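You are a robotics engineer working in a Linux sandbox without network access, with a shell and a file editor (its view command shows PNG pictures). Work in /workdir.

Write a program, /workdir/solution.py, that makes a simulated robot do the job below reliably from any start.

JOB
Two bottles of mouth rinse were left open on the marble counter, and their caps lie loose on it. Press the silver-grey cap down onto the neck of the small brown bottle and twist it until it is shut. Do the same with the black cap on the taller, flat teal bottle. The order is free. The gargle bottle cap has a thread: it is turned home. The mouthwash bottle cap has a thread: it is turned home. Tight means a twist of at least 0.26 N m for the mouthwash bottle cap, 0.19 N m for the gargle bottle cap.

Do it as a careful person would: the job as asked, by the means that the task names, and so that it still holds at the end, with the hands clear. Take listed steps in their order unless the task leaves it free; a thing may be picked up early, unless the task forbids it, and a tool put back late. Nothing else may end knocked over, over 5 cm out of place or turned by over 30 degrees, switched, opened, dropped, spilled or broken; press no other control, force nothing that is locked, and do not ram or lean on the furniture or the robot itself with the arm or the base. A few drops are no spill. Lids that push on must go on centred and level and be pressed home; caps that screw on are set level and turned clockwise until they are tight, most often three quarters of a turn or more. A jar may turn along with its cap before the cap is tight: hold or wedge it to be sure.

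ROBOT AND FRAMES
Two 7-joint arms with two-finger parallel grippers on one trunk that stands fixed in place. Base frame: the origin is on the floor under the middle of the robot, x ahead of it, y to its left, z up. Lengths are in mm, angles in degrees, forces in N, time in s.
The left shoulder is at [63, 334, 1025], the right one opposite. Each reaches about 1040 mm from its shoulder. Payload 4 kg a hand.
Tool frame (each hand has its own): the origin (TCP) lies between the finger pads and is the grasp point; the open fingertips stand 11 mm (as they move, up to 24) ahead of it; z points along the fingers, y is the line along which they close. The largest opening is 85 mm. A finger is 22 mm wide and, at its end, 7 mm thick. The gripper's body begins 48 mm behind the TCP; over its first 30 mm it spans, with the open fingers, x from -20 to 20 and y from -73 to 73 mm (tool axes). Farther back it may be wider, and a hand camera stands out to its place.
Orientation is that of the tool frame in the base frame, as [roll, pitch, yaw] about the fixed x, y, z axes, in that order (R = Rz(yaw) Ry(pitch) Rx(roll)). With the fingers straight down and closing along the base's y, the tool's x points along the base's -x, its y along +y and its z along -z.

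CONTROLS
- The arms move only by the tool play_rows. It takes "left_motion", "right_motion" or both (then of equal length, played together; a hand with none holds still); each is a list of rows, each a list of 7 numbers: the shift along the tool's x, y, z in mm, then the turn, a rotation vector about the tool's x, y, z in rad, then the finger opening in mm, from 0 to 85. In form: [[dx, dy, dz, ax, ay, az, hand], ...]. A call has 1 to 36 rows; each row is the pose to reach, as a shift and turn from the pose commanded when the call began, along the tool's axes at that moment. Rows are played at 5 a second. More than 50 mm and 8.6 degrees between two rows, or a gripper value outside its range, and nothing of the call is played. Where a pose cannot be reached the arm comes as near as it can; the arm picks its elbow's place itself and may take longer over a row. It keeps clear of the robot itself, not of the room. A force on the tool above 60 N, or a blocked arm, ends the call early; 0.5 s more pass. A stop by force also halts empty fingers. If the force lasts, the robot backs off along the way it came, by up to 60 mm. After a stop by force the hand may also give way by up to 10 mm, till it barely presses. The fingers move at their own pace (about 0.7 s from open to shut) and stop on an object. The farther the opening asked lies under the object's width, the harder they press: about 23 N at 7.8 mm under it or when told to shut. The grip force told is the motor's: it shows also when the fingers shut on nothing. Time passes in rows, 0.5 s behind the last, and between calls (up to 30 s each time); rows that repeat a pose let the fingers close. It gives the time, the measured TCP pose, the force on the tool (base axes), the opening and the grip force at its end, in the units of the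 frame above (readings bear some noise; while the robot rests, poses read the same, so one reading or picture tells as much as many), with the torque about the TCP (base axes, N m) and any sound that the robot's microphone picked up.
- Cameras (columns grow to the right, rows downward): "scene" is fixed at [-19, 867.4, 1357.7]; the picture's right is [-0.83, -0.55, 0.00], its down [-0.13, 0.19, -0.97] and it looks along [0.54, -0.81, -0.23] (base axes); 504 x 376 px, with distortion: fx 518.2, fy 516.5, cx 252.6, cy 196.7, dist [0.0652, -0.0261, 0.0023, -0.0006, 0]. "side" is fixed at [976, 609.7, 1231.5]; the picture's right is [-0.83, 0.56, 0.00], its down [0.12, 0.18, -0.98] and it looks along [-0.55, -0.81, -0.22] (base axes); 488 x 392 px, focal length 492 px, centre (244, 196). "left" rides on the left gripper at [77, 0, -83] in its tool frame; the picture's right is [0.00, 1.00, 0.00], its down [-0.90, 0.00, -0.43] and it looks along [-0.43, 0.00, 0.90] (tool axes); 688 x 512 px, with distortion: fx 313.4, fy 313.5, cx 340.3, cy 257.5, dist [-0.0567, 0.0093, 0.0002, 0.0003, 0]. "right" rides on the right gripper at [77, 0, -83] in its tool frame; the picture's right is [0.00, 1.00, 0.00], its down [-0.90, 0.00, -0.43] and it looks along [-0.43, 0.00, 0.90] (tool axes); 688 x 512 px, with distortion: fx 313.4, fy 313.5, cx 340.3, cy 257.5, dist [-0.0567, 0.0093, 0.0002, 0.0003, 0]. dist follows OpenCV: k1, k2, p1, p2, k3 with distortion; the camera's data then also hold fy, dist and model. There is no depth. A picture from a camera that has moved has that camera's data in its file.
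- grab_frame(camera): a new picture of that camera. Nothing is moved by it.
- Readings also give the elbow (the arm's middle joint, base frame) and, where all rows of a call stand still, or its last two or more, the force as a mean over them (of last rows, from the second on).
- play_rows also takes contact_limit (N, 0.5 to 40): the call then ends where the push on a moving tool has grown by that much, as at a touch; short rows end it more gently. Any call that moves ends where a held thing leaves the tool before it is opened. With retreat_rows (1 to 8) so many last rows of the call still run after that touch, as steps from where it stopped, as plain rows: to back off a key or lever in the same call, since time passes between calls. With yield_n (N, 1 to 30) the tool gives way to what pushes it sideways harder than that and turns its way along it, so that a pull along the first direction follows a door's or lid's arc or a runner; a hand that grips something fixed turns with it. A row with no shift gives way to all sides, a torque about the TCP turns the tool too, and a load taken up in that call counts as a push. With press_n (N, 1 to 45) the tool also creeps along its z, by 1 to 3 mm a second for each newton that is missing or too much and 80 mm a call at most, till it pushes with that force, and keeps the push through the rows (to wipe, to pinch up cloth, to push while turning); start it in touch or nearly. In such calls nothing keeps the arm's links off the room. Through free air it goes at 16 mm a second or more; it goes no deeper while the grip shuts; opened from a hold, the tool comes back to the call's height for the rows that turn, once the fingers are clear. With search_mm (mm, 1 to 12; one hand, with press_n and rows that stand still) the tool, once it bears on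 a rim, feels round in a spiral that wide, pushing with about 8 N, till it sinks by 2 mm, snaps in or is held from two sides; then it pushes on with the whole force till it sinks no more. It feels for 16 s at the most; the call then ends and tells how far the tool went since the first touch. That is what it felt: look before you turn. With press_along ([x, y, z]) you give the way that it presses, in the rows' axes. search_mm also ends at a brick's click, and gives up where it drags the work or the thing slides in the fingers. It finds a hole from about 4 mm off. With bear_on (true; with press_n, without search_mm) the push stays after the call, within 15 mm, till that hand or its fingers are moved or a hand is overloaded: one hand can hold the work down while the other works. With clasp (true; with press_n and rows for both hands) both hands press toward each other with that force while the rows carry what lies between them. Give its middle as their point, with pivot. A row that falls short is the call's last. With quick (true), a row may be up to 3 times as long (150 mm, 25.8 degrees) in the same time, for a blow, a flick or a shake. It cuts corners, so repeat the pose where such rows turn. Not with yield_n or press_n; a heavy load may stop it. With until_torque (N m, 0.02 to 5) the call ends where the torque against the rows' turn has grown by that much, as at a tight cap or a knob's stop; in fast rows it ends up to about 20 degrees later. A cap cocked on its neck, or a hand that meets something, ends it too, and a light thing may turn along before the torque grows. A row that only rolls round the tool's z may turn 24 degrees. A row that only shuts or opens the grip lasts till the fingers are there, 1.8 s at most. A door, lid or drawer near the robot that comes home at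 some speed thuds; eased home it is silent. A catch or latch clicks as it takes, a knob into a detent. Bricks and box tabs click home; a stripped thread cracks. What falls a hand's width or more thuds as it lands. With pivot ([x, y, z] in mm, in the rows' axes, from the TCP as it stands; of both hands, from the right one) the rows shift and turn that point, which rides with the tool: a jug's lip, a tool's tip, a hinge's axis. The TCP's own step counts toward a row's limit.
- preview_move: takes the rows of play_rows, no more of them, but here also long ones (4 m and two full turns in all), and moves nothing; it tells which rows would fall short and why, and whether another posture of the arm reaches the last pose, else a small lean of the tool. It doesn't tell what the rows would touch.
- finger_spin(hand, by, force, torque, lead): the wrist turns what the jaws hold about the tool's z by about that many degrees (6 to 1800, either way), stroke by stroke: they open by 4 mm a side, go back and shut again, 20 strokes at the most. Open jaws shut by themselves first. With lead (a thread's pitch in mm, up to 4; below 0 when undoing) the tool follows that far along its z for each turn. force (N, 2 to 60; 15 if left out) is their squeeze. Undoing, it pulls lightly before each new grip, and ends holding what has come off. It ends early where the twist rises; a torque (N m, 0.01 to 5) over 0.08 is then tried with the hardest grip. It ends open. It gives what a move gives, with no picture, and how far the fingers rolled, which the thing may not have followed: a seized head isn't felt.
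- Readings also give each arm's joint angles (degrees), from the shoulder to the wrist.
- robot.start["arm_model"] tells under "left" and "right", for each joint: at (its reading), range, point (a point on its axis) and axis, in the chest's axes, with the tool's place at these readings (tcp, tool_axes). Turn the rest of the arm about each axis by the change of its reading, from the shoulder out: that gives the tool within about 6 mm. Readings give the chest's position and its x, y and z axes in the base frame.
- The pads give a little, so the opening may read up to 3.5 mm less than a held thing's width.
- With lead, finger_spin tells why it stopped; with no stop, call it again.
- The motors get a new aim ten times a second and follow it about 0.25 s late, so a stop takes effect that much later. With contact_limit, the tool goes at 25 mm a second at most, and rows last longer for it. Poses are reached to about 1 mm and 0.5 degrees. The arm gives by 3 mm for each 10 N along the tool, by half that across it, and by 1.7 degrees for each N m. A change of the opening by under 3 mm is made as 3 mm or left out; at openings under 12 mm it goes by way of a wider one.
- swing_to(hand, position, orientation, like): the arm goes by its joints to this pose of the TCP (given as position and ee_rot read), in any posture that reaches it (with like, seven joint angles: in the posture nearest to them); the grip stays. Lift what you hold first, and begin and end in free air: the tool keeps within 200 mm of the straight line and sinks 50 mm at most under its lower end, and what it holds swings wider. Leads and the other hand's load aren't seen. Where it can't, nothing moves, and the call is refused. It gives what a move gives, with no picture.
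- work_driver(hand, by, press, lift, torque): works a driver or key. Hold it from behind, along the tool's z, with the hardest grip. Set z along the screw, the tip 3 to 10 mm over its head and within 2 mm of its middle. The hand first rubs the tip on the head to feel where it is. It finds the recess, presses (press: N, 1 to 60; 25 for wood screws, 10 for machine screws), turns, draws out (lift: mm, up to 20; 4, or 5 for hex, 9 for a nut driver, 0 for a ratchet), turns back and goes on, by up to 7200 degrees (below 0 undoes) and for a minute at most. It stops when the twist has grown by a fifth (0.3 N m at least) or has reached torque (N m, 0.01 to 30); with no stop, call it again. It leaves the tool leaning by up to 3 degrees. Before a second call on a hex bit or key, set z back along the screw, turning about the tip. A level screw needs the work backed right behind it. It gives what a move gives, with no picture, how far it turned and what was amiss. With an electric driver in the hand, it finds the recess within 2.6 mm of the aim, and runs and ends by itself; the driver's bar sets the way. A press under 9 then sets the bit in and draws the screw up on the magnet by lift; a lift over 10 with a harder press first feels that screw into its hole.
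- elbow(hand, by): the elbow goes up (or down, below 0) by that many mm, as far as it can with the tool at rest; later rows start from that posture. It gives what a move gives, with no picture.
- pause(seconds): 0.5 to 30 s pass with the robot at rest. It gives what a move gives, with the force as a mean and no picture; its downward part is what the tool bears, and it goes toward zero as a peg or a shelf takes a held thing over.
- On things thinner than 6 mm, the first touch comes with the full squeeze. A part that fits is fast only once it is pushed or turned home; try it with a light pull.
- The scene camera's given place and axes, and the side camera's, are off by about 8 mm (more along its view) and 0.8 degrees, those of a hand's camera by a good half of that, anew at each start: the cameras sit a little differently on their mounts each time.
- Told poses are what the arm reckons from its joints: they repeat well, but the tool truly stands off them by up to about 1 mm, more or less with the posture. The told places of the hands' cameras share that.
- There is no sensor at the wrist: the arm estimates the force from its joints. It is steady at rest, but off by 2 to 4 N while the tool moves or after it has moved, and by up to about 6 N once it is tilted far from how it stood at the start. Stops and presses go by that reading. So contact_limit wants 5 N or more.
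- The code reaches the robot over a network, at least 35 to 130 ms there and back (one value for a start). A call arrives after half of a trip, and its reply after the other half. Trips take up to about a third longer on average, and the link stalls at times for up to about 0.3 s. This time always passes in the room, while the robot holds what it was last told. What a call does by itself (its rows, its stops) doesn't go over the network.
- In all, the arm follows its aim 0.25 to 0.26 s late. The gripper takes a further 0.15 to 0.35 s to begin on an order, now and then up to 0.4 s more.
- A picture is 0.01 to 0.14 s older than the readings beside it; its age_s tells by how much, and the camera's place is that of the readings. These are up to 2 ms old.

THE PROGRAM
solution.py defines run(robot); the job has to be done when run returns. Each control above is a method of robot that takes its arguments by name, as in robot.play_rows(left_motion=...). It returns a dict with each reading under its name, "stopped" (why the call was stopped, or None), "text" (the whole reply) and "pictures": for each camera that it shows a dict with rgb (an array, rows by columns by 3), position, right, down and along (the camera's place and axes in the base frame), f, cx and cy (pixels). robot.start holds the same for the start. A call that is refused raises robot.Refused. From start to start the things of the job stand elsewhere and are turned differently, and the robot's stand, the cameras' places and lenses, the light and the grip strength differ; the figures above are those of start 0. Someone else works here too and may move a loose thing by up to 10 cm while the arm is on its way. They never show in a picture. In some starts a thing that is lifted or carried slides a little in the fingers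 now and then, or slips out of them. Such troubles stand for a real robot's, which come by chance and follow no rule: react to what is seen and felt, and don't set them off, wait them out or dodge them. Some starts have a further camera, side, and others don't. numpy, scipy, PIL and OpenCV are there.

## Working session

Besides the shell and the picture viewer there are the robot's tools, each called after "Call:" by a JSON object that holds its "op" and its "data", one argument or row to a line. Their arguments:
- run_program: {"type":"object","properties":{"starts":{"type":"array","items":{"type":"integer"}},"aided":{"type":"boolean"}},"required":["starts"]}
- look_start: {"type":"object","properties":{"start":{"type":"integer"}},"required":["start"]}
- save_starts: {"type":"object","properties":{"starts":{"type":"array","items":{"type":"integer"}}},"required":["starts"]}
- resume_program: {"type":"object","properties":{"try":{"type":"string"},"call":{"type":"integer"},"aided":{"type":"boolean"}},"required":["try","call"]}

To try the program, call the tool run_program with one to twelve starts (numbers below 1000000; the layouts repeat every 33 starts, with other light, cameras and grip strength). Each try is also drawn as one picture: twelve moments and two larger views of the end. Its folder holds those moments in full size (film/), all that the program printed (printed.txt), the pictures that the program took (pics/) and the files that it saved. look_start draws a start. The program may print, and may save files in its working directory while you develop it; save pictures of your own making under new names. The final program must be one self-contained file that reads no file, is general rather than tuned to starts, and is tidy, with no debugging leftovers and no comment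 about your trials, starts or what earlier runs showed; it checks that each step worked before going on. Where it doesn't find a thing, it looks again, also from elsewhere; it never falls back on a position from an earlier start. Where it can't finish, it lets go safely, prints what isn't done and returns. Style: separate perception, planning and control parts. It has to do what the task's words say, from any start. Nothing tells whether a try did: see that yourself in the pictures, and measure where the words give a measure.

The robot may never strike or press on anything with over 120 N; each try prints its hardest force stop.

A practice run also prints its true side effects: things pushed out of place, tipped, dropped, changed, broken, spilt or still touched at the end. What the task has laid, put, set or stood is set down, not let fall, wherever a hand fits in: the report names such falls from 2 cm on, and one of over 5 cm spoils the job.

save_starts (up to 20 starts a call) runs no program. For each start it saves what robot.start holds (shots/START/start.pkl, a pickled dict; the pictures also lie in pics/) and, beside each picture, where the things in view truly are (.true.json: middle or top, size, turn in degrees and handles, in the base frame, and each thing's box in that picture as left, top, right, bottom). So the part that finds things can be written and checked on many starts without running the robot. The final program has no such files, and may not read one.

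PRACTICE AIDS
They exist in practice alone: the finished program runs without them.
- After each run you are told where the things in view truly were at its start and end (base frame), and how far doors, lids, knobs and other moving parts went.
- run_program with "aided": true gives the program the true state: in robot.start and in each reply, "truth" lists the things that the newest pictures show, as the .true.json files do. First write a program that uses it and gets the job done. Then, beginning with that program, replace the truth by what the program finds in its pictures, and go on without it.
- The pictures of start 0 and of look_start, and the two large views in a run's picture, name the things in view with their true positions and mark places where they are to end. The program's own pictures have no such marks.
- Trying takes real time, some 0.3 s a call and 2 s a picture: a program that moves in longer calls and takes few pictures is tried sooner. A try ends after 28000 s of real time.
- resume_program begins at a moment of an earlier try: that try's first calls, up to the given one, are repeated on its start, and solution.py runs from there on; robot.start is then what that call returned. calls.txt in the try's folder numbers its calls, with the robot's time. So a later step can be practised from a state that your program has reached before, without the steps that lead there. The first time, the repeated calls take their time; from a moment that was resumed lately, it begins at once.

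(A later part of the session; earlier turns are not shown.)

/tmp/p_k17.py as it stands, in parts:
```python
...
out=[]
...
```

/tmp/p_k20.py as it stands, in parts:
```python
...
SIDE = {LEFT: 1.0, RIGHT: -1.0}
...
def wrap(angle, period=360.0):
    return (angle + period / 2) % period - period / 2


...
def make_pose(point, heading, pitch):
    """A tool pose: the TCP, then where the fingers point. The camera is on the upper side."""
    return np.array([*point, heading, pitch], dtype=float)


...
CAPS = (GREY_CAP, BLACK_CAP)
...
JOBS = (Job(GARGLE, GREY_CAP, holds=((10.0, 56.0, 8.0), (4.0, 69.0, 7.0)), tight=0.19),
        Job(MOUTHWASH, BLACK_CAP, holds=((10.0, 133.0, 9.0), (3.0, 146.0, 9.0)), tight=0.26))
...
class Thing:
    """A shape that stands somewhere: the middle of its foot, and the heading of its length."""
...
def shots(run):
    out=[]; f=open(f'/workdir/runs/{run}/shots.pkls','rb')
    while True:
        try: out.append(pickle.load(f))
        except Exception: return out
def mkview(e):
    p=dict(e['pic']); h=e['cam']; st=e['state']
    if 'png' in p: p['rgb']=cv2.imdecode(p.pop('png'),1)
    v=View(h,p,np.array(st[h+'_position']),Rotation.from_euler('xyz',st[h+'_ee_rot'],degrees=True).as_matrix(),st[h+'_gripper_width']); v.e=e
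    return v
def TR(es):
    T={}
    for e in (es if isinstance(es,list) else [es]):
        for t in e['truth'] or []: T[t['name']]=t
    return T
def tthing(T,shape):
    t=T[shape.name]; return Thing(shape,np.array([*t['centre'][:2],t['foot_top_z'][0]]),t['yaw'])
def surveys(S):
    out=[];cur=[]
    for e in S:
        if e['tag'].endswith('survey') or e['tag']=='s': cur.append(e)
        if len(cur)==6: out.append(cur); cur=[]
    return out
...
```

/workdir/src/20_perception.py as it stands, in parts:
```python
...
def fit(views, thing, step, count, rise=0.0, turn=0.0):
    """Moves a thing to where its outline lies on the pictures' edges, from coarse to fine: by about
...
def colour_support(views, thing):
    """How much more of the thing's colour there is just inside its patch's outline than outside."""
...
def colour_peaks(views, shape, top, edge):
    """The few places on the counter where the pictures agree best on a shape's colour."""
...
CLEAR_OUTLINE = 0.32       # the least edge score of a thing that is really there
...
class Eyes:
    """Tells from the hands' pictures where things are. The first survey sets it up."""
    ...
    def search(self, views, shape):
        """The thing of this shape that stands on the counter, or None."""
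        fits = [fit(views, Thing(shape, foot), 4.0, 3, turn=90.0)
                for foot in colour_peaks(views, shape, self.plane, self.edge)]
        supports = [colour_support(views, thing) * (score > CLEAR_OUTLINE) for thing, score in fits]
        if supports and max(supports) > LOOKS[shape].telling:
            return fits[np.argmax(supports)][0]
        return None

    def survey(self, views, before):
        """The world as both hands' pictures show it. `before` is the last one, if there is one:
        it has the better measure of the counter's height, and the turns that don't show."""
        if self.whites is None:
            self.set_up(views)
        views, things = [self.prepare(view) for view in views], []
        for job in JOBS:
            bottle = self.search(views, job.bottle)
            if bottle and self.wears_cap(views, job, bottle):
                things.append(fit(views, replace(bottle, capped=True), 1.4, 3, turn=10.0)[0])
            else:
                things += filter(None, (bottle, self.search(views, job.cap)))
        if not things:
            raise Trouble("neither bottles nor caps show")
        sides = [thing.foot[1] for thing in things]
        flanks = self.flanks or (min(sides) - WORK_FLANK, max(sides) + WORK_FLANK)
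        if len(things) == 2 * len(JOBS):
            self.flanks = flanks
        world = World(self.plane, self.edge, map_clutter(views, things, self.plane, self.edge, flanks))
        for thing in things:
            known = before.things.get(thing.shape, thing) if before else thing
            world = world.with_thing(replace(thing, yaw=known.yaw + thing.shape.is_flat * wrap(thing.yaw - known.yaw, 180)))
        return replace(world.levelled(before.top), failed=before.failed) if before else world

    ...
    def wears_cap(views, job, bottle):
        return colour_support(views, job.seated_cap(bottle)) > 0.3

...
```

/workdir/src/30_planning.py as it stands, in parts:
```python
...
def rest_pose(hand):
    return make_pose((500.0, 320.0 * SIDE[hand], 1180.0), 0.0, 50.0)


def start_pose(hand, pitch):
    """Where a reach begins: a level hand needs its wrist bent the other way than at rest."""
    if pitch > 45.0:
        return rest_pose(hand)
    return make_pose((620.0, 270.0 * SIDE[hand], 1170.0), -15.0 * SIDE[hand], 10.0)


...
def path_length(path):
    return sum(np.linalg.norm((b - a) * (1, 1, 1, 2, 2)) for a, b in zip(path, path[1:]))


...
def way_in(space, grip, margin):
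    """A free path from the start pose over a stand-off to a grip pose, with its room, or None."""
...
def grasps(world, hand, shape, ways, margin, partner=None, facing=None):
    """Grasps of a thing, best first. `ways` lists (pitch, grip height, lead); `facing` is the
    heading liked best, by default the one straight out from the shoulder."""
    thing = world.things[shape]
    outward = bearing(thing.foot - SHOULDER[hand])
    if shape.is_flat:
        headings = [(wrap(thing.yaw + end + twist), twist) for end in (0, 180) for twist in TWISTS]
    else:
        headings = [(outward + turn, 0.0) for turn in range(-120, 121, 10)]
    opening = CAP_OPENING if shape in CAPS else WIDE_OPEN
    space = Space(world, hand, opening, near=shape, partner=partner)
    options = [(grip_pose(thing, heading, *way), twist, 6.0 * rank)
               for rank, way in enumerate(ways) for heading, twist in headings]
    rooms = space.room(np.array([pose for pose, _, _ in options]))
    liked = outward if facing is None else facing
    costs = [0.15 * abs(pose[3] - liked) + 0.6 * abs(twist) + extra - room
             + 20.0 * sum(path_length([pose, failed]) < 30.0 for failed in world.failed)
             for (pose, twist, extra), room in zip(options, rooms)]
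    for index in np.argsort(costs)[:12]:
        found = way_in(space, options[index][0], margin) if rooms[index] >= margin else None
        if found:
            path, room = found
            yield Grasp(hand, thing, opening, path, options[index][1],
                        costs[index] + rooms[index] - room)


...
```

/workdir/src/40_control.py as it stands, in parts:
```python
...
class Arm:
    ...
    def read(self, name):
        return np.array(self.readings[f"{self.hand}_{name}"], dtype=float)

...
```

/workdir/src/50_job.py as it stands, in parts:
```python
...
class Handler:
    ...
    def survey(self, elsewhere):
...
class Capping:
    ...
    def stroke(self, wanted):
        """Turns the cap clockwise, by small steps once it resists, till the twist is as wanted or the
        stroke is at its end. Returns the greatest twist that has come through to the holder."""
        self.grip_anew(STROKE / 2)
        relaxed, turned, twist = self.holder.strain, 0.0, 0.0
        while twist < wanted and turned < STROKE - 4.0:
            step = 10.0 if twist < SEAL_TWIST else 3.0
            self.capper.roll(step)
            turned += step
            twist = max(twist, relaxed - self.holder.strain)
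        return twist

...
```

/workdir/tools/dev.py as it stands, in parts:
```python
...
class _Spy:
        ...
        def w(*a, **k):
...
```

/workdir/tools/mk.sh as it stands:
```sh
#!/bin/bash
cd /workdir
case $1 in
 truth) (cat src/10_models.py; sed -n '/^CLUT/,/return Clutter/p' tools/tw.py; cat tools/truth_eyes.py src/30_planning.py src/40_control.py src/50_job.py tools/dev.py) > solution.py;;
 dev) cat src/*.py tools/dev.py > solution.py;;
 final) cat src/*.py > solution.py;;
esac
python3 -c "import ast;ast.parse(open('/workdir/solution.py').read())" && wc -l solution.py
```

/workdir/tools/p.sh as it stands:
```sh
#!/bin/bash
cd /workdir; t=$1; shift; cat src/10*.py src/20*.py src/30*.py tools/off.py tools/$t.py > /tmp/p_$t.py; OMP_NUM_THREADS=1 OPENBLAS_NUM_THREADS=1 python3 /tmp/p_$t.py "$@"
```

View /workdir/view/a.png

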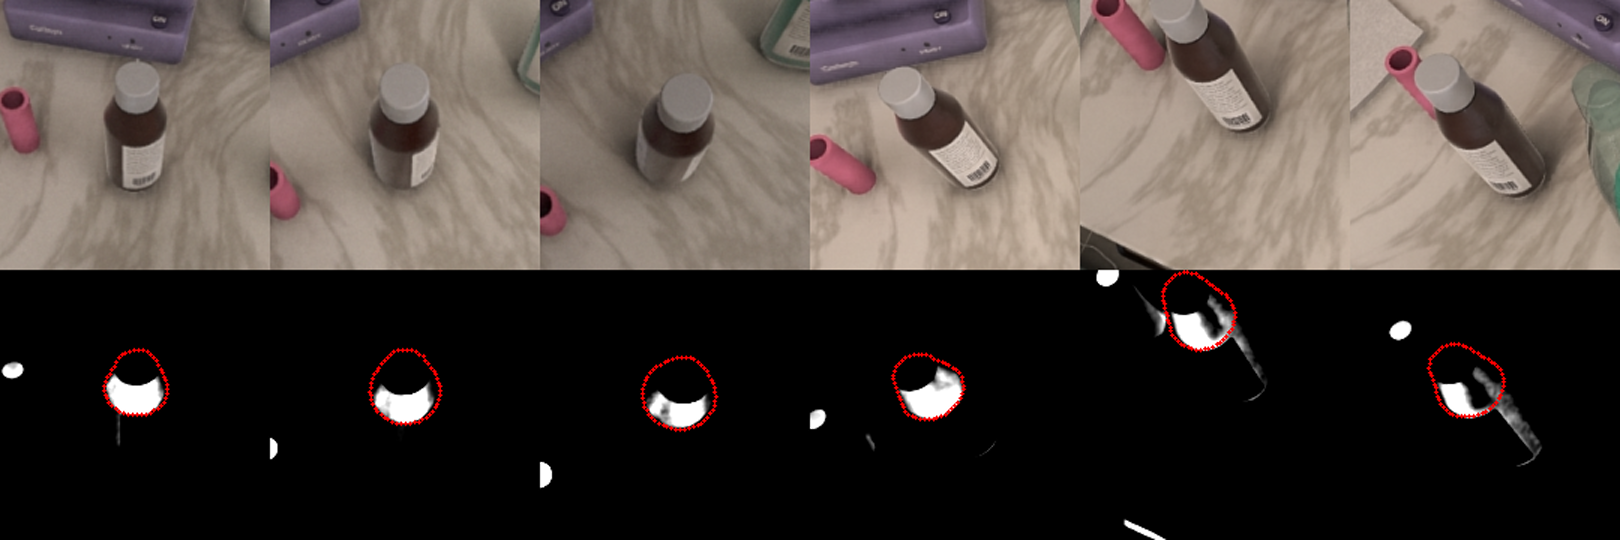

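```bash
cd /workdir; python3 - <<'E'
import cv2,numpy as np
ims=[cv2.imread(f'start0/pics/000_{n}.png') for n in ('scene','side')]
h=max(i.shape[0] for i in ims)
S=np.zeros((h,sum(i.shape[1] for i in ims),3),np.uint8); x=0
for i in ims: S[:i.shape[0],x:x+i.shape[1]]=i; x+=i.shape[1]
cv2.imwrite('view/a.png',cv2.resize(S,None,fx=1.4,fy=1.4))
E
cat tools/tw.py tools/t1.py tools/t2.py tools/t.sh
```

```text
# worlds for offline planner tests, with clutter maps that the program made (appended after the sources)
import pickle
MAPS=pickle.load(open('/workdir/tools/maps.pkl','rb'))
def truth_clutter(edge,dy,top=850.):
    e,t,d,corner,H=min(MAPS.values(),key=lambda m:abs(m[0]-edge)+0.5*abs(m[2]-dy))
    return Clutter(corner+(edge-e,dy-d,top-t),H)
import json,time,sys
np.set_printoptions(precision=0,suppress=True,linewidth=170)
LAY=json.load(open('/workdir/tools/layouts.json'))
def truth_world(s):
    l=LAY[str(s)]; e,dy=l['edge'],l['dy']
    T=[Thing(GARGLE,np.array([*l['g'],850.])),Thing(MOUTHWASH,np.array([*l['m'],850.]),l['yaw']),Thing(GREY_CAP,np.array([e+90,170+dy,850.])),Thing(BLACK_CAP,np.array([e+80,-170+dy,850.]))]
    return World(850.,e,truth_clutter(e,dy),{t.shape:t for t in T})
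def desc(m,w): return f"{m.grasp.thing.shape.name[:4]}{'C' if m.grasp.thing.shape in CAPS else ''} {m.grasp.hand[0]} h={m.grasp.grip[3]:.0f} p={m.grasp.grip[4]:.0f} tw={m.grasp.twist:.0f} c={m.grasp.cost:.0f} ->{m.end[:2]-(w.edge,0)},{m.end[3]:.0f} n={len(m.path)} up={m.path[0][2]-m.grasp.grip[2]:.0f}"
def simulate(w,tag):
    for job in JOBS:
        t=time.time(); out=[]; home=w.things[job.bottle]; moved=False
        try:
            for k in range(4):
                m,fin=plan_job(w,job); out.append(desc(m,w))
                if fin: break
                moved|=m.grasp.thing.shape==job.bottle
                w=w.with_thing(m.grasp.thing_at(m.end))
            else: out.append('LOOP')
            w=w.without(job.cap)
            if moved:
                m=plan_return(w,home); out.append('RET '+desc(m,w)); w=w.with_thing(m.grasp.thing_at(m.end))
        except Trouble as e: out.append('FAIL '+str(e))
        print(tag,w.edge,f"{time.time()-t:.0f}s",' | '.join(out),flush=True)
if __name__=='__main__' and len(sys.argv)>1:
    for s in eval(sys.argv[1]): simulate(truth_world(s),s)
def displaced(s,seed):
    rng=np.random.default_rng(seed); w=truth_world(s)
    sh=[GARGLE,GARGLE,GARGLE,MOUTHWASH,MOUTHWASH,GREY_CAP,BLACK_CAP][seed%7]
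    while True:
        t=w.things[sh]; t=replace(t,foot=t.foot+rng.uniform(45,100)*level(rng.uniform(0,360)),yaw=t.yaw+sh.is_flat*rng.uniform(-20,20))
        p=t.points()
        if p[:,0].min()>w.edge+5 and w.clutter.distance(p).min()>0 and all(o.distance(p).min()>5 for o in w.without(sh).things.values()):
            return w.with_thing(t), f"{seed} L{s} {sh.name[:4]}{'C'*(sh in CAPS)}{t.foot[:2]-(w.edge,0)}"
def whole(w,tag):
    t=time.time(); out=[]; homes={}; shut=set(); fails={j:0 for j in JOBS}
    for r in range(16):
        away=lambda j: j.bottle in homes and (np.linalg.norm(w.things[j.bottle].foot-homes[j.bottle].foot)>35 or abs(wrap(w.things[j.bottle].yaw-homes[j.bottle].yaw))>26)
        left=[j for j in JOBS if (j not in shut or away(j)) and fails[j]<2]
        if not left: break
        job=min(left,key=lambda j:fails[j])
        try:
            if job in shut: m,fin=plan_return(w,homes[job.bottle]),False; out.append('R')
            else: m,fin=plan_job(w,job)
            sh=m.grasp.thing.shape
            if sh not in CAPS: homes.setdefault(sh,m.grasp.thing)
            out.append(f"{sh.name[0]}{'C'*(sh in CAPS)}{m.grasp.hand[0]}{'!'*fin}")
            if fin: shut.add(job); w=w.without(job.cap).with_thing(replace(m.grasp.thing_at(m.grasp.grip),capped=True))
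            else: w=w.with_thing(m.grasp.thing_at(m.end))
        except Trouble as e: fails[job]+=1; out.append('F'+job.bottle.name[0])
    print(tag,w.edge,f"{time.time()-t:.0f}s",' '.join(out),'' if len(shut)==2 else 'FAIL','AWAY' if any(away(j) for j in JOBS) else '',flush=True)
if len(sys.argv)>1:
  for seed in eval(sys.argv[1]): whole(*displaced(seed%20,seed))
#!/bin/bash
# t.sh TEST argA argB : two halves in parallel
cd /workdir; cat src/10_models.py src/30_planning.py tools/tw.py tools/t1.py > /tmp/t.py; [ $1 != t1 ] && cat src/10_models.py src/30_planning.py tools/tw.py <(sed '/^if __name__/,$d' tools/t1.py) tools/$1.py > /tmp/t.py
export OMP_NUM_THREADS=1 OPENBLAS_NUM_THREADS=1; (python3 /tmp/t.py "$2" > /tmp/a.txt 2>&1 & python3 /tmp/t.py "$3" > /tmp/b.txt 2>&1; wait); cat /tmp/a.txt /tmp/b.txt
```

View /workdir/view/a.png

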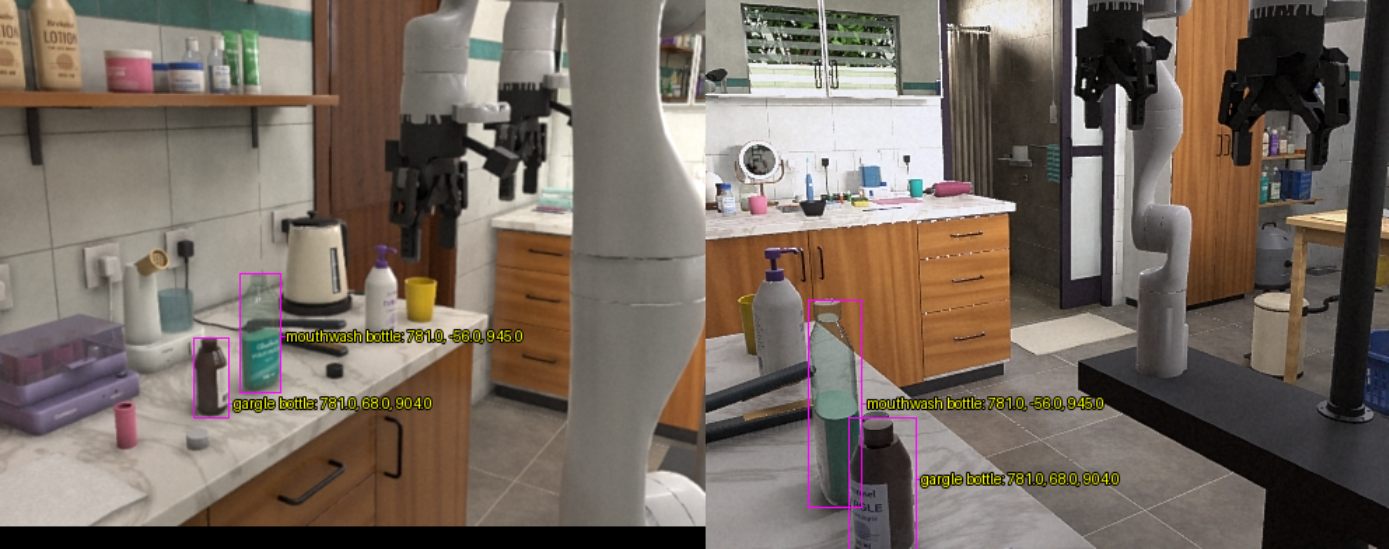

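```bash
cd /workdir; for r in 021_start13 021_start15 021_start17 021_start6 020_start4; do echo $r; awk '/stroke\/roll/{for(i=1;i<=NF;i++) if($i=="oy") printf "%s ", $(i+1)} /stroke\/grip_anew\/grip/{for(i=1;i<=NF;i++) if($i=="oy") printf "\n  [%s] ", $(i+1)} />>> .*tight/{print "\n" $0}' runs/$r/log.txt; done
```

```text
021_start13

  [-39.7] -39.8 -39.8 -39.8 -39.8 -39.8 -39.8 -39.8 -39.8 -39.8 -39.9 
  [-39.8] -39.8 -39.8 -39.9 -39.8 -40.0 -40.3 -40.3 -40.3 -40.6 
>>> the gargle bottle cap is tight: it has borne a twist of 0.47 N m

  [-88.9] -89.0 -89.0 -89.0 -89.1 -89.0 -89.0 -89.2 -89.2 -89.2 -89.2 -89.2 -89.2 -89.1 -89.2 -89.2 -89.2 -89.1 
  [-89.2] -89.2 -89.2 -89.2 -89.3 -89.5 -89.6 -89.7 -89.8 -89.8 -89.9 -90.3 
>>> the mouthwash bottle cap is tight: it has borne a twist of 0.65 N m
021_start15

  [-50.2] -50.3 -50.2 -50.3 -50.3 -50.3 -50.2 -50.2 -50.3 -50.3 -50.2 
  [-50.2] -50.3 -50.3 -50.2 -50.2 -50.5 -50.6 -50.6 -50.6 -50.7 -50.7 -50.8 -51.3 
>>> the gargle bottle cap is tight: it has borne a twist of 0.63 N m

  [-125.1] -125.1 -125.2 -125.2 -125.1 -125.1 -125.1 -125.1 -125.1 -125.1 -125.2 
  [-125.1] -125.2 -125.1 -125.1 -125.3 -125.5 -125.6 -125.5 -125.4 -125.6 -125.6 -125.7 -125.7 -125.8 -125.9 
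>>> the mouthwash bottle cap is tight: it has borne a twist of 0.47 N m
021_start17

  [-60.2] -60.2 -60.2 -60.2 -60.2 -60.2 -60.2 -60.3 -60.3 -60.3 -60.2 
  [-60.2] -60.2 -60.3 -60.2 -60.2 -60.5 -60.6 -60.6 -60.7 -60.7 -60.8 -60.8 -61.2 
>>> the gargle bottle cap is tight: it has borne a twist of 0.59 N m

  [-98.7] -98.8 -98.7 -98.8 -98.7 -98.8 -98.7 -98.7 -98.7 -98.8 -98.8 
  [-98.7] -98.8 -98.8 -98.7 -98.8 -99.1 -99.2 -99.2 -99.3 -99.4 -99.5 
>>> the mouthwash bottle cap is tight: it has borne a twist of 0.48 N m
021_start6

  [-80.2] -80.2 -80.3 -80.2 -80.3 -80.3 -80.3 -80.2 -80.2 -80.2 -80.2 
  [-80.2] -80.2 -80.3 -80.2 -80.3 -80.5 -80.6 -80.7 -80.7 -80.8 -80.8 -80.8 -81.2 
>>> the gargle bottle cap is tight: it has borne a twist of 0.59 N m

  [-109.6] -109.6 -109.6 -109.6 -109.6 -109.6 -109.6 -109.7 -109.6 -109.6 -109.6 
  [-109.5] -109.6 -109.6 -109.6 -109.6 -109.9 -110.0 -110.1 -110.0 -110.2 -110.3 
>>> the mouthwash bottle cap is tight: it has borne a twist of 0.48 N m
020_start4

  [-60.0] -60.0 -60.0 -60.0 -60.0 -60.0 -60.0 -59.9 -60.0 -60.1 -60.0 
  [-59.9] -60.0 -60.0 -60.0 -60.1 -60.3 -60.3 -60.3 -60.3 -60.4 -60.5 
>>> the gargle bottle cap is tight: it has borne a twist of 0.36 N m

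  [-93.4] -93.4 -93.3 -93.4 -93.4 -93.4 -93.3 -93.4 -93.3 -93.4 -93.3 
  [-93.3] -93.4 -93.4 -93.4 -93.4 -93.7 -93.7 -93.9 -93.9 -94.1 -93.9 -94.1 -94.6 
>>> the mouthwash bottle cap is tight: it has borne a twist of 0.63 N m
```

```bash
cd /workdir; python3 - <<'E'
import re
def sub(path, a, b):
    s=open(path).read(); assert s.count(a)==1,(path,a,s.count(a)); open(path,'w').write(s.replace(a,b))
sub('src/20_perception.py','''        fits = [fit(views, Thing(shape, foot), 4.0, 3, turn=90.0)
                for foot in colour_peaks(views, shape, self.plane, self.edge)]
        supports = [colour_support(views, thing) * (score > CLEAR_OUTLINE) for thing, score in fits]
''','''        fits = [fit(views, Thing(shape, foot, capped=capped), 4.0, 3 if shape in CAPS else 7, turn=90.0)
                for foot in colour_peaks(views, shape, self.plane, self.edge) for capped in {False, shape not in CAPS}]
        supports = [colour_support(views, thing) * (score > CLEAR_OUTLINE) for thing, score in fits]
''')
sub('src/20_perception.py','''            bottle = self.search(views, job.bottle)
            if bottle and self.wears_cap(views, job, bottle):
                things.append(fit(views, replace(bottle, capped=True), 1.4, 3, turn=10.0)[0])
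            else:
                things += filter(None, (bottle, self.search(views, job.cap)))
''','''            bottle = self.search(views, job.bottle)
            if bottle:
                bottle, _ = fit(views, replace(bottle, capped=self.wears_cap(views, job, bottle)), 1.4, 3, turn=10.0)
            things += filter(None, (bottle, None if bottle and bottle.capped else self.search(views, job.cap)))
''')
sub('src/30_planning.py','''    return make_pose((500.0, 320.0 * SIDE[hand], 1180.0), 0.0, 50.0)
''','''    """Well to the side, where the other arm can't reach."""
    return make_pose((440.0, 470.0 * SIDE[hand], 1200.0), 20.0 * SIDE[hand], 50.0)
''')
sub('src/30_planning.py','''        return rest_pose(hand)
    return make_pose((620.0''','''        return make_pose((500.0, 320.0 * SIDE[hand], 1180.0), 0.0, 50.0)
    return make_pose((620.0''')
sub('src/30_planning.py','''    costs = [0.15 * abs(pose[3] - liked) + 0.6 * abs(twist) + extra - room
             + 20.0 * sum(path_length([pose, failed]) < 30.0 for failed in world.failed)
             for (pose, twist, extra), room in zip(options, rooms)]
    for index in np.argsort(costs)[:12]:
        found = way_in(space, options[index][0], margin) if rooms[index] >= margin else None
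''','''    failures = [sum(path_length([pose, failed]) < 30.0 for failed in world.failed) for pose, _, _ in options]
    costs = [0.15 * abs(pose[3] - liked) + 0.6 * abs(twist) + extra + 20.0 * failed - room
             for (pose, twist, extra), room, failed in zip(options, rooms, failures)]
    usable = [index for index in np.argsort(costs) if rooms[index] >= margin and failures[index] < 2]
    for index in usable[:12]:
        found = way_in(space, options[index][0], margin)
''')
sub('src/50_job.py','else 3.0','else 2.0')
E
cat > tools/k21.py <<'E'
for run in sys.argv[1:]:
    S=shots(run); SV=surveys(S); E=Eyes(); w=None
    for k,sv in enumerate(SV):
        if run=='021_start13' and k in (4,5,6,7): continue
        T=TR(sv); t=time.time(); w=E.survey([mkview(e) for e in sv],w); out=[]
        for job in JOBS:
            on=T[job.cap.name]['centre'][2]>900 if job.cap.name in T else None
            b=w.things.get(job.bottle); c=w.things.get(job.cap); tb=tthing(T,job.bottle)
            out.append(f"{job.bottle.name[0]} "+('MISSING' if not b else f"{np.linalg.norm((b.foot-tb.foot)[:2]):.1f} {wrap(b.yaw-tb.yaw,180)*job.bottle.is_flat:.0f} {'ok' if b.capped==on else 'WRONG'}")+(f" c {np.linalg.norm((c.foot-tthing(T,job.cap).foot)[:2]):.1f}" if c else ' -' if on else ' NOCAP'))
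        print(run,k,f'{time.time()-t:.0f}s',*out,sep=' | ',flush=True)
E
(tools/p.sh k21 021_start13 021_start15 021_start17 020_start0 > /tmp/a.txt 2>&1 &  sleep 1; tools/p.sh k21 021_start2 021_start6 020_start4 020_start8 > /tmp/b.txt 2>&1; wait); cat /tmp/a.txt /tmp/b.txt
```

```text
021_start13 | 0 | 15s | g 0.9 0 ok c 1.1 | m 0.8 1 ok c 1.3
021_start13 | 1 | 11s | g 1.3 0 ok - | m 0.8 1 ok c 1.2
021_start13 | 2 | 10s | g 1.3 0 ok - | m 0.6 1 ok c 1.3
021_start13 | 3 | 10s | g 0.9 0 ok - | m 0.5 1 ok c 1.0
021_start13 | 8 | 10s | g 1.0 0 ok - | m 0.6 1 ok c 1.0
021_start13 | 9 | 9s | g 1.0 0 ok - | m 0.5 -0 ok c 1.2
021_start13 | 10 | 9s | g 1.0 0 ok - | m 1.4 -1 ok c 1.3
021_start13 | 11 | 9s | g 1.3 0 ok - | m 1.7 -1 ok -
021_start13 | 12 | 7s | g 1.1 0 ok - | m 1.6 1 ok -
021_start15 | 0 | 16s | g 0.8 0 ok c 0.2 | m 0.8 -1 ok c 0.8
021_start15 | 1 | 10s | g 0.8 0 ok - | m 0.5 -1 ok c 0.6
021_start15 | 2 | 9s | g 1.0 0 ok - | m 0.7 2 ok -
021_start15 | 3 | 8s | g 0.3 0 ok - | m 0.8 -1 ok -
021_start17 | 0 | 14s | g 0.5 0 ok c 0.8 | m 1.3 0 ok c 2.2
021_start17 | 1 | 9s | g 1.2 -0 ok c 1.0 | m 1.3 -0 ok c 2.2
021_start17 | 2 | 10s | g 0.4 -0 ok - | m 1.2 1 ok c 2.0
021_start17 | 3 | 11s | g 1.3 0 ok - | m 1.4 0 ok c 2.2
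021_start17 | 4 | 10s | g 1.0 0 ok - | m 1.2 0 ok c 1.0
021_start17 | 5 | 8s | g 1.3 0 ok - | m 1.7 1 ok -
020_start0 | 0 | 16s | g 1.0 0 ok c 1.5 | m 0.5 -0 ok c 0.8
020_start0 | 1 | 9s | g 0.2 0 ok c 1.8 | m 0.5 0 ok c 0.6
020_start0 | 2 | 10s | g 0.8 0 ok c 1.5 | m 0.5 0 ok c 0.5
020_start0 | 3 | 14s | g 0.7 0 ok c 1.0 | m 0.8 -2 ok c 0.5
020_start0 | 4 | 14s | g 0.9 0 ok c 1.5 | m 0.8 -2 ok c 0.8
020_start0 | 5 | 13s | g 0.6 0 ok c 1.2 | m 0.5 -0 ok -
020_start0 | 6 | 8s | g 0.8 0 ok c 1.5 | m 0.5 0 ok -
020_start0 | 7 | 9s | g 0.8 0 ok c 1.8 | m 0.4 -1 ok -
020_start0 | 8 | 8s | g 0.9 0 ok - | m 0.3 -0 ok -
020_start0 | 9 | 8s | g 0.2 0 ok - | m 0.2 -0 ok -
021_start2 | 0 | 17s | g 2.1 -0 ok c 0.7 | m 0.9 1 ok c 1.5
021_start2 | 1 | 8s | g 1.3 -0 ok - | m 0.8 0 ok c 1.2
021_start2 | 2 | 9s | g 1.3 -0 ok - | m 0.9 1 ok -
021_start6 | 0 | 16s | g 1.1 -0 ok c 2.5 | m 0.5 -0 ok c 1.6
021_start6 | 1 | 10s | g 1.0 -0 ok - | m 0.8 -0 ok c 1.8
021_start6 | 2 | 10s | g 1.2 -0 ok - | m 1.1 -0 ok c 1.8
021_start6 | 3 | 10s | g 1.4 -0 ok - | m 0.1 1 ok -
021_start6 | 4 | 10s | g 1.2 -0 ok - | m 0.2 -0 ok -
020_start4 | 0 | 18s | g 0.4 0 ok c 0.6 | m 0.3 1 ok c 1.1
020_start4 | 1 | 11s | g 1.1 0 ok c 0.8 | m 0.4 0 ok c 0.9
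020_start4 | 2 | 8s | g 0.3 0 ok - | m 0.2 -0 ok c 0.9
020_start4 | 3 | 10s | g 0.2 0 ok - | m 0.8 0 ok c 0.9
020_start4 | 4 | 8s | g 0.6 0 ok - | m 0.2 -0 ok -
020_start4 | 5 | 8s | g 0.9 0 ok - | m 0.5 0 ok -
020_start4 | 6 | 8s | g 0.9 0 ok - | m 0.9 0 ok -
020_start8 | 0 | 13s | g 0.3 0 ok c 0.6 | m 0.3 -1 ok c 0.8
020_start8 | 1 | 11s | g 1.2 0 ok c 1.2 | m 0.5 -2 ok c 0.8
020_start8 | 2 | 9s | g 1.2 0 ok - | m 0.1 -2 ok c 0.8
020_start8 | 3 | 9s | g 1.2 0 ok - | m 1.0 0 ok c 0.8
020_start8 | 4 | 9s | g 1.1 0 ok - | m 0.9 0 ok -
020_start8 | 5 | 9s | g 1.6 0 ok - | m 1.0 0 ok -
020_start8 | 6 | 8s | g 1.5 0 ok - | m 1.2 -1 ok -
```

```bash
cd /workdir; tools/mk.sh dev
```

```text
1781 solution.py
```

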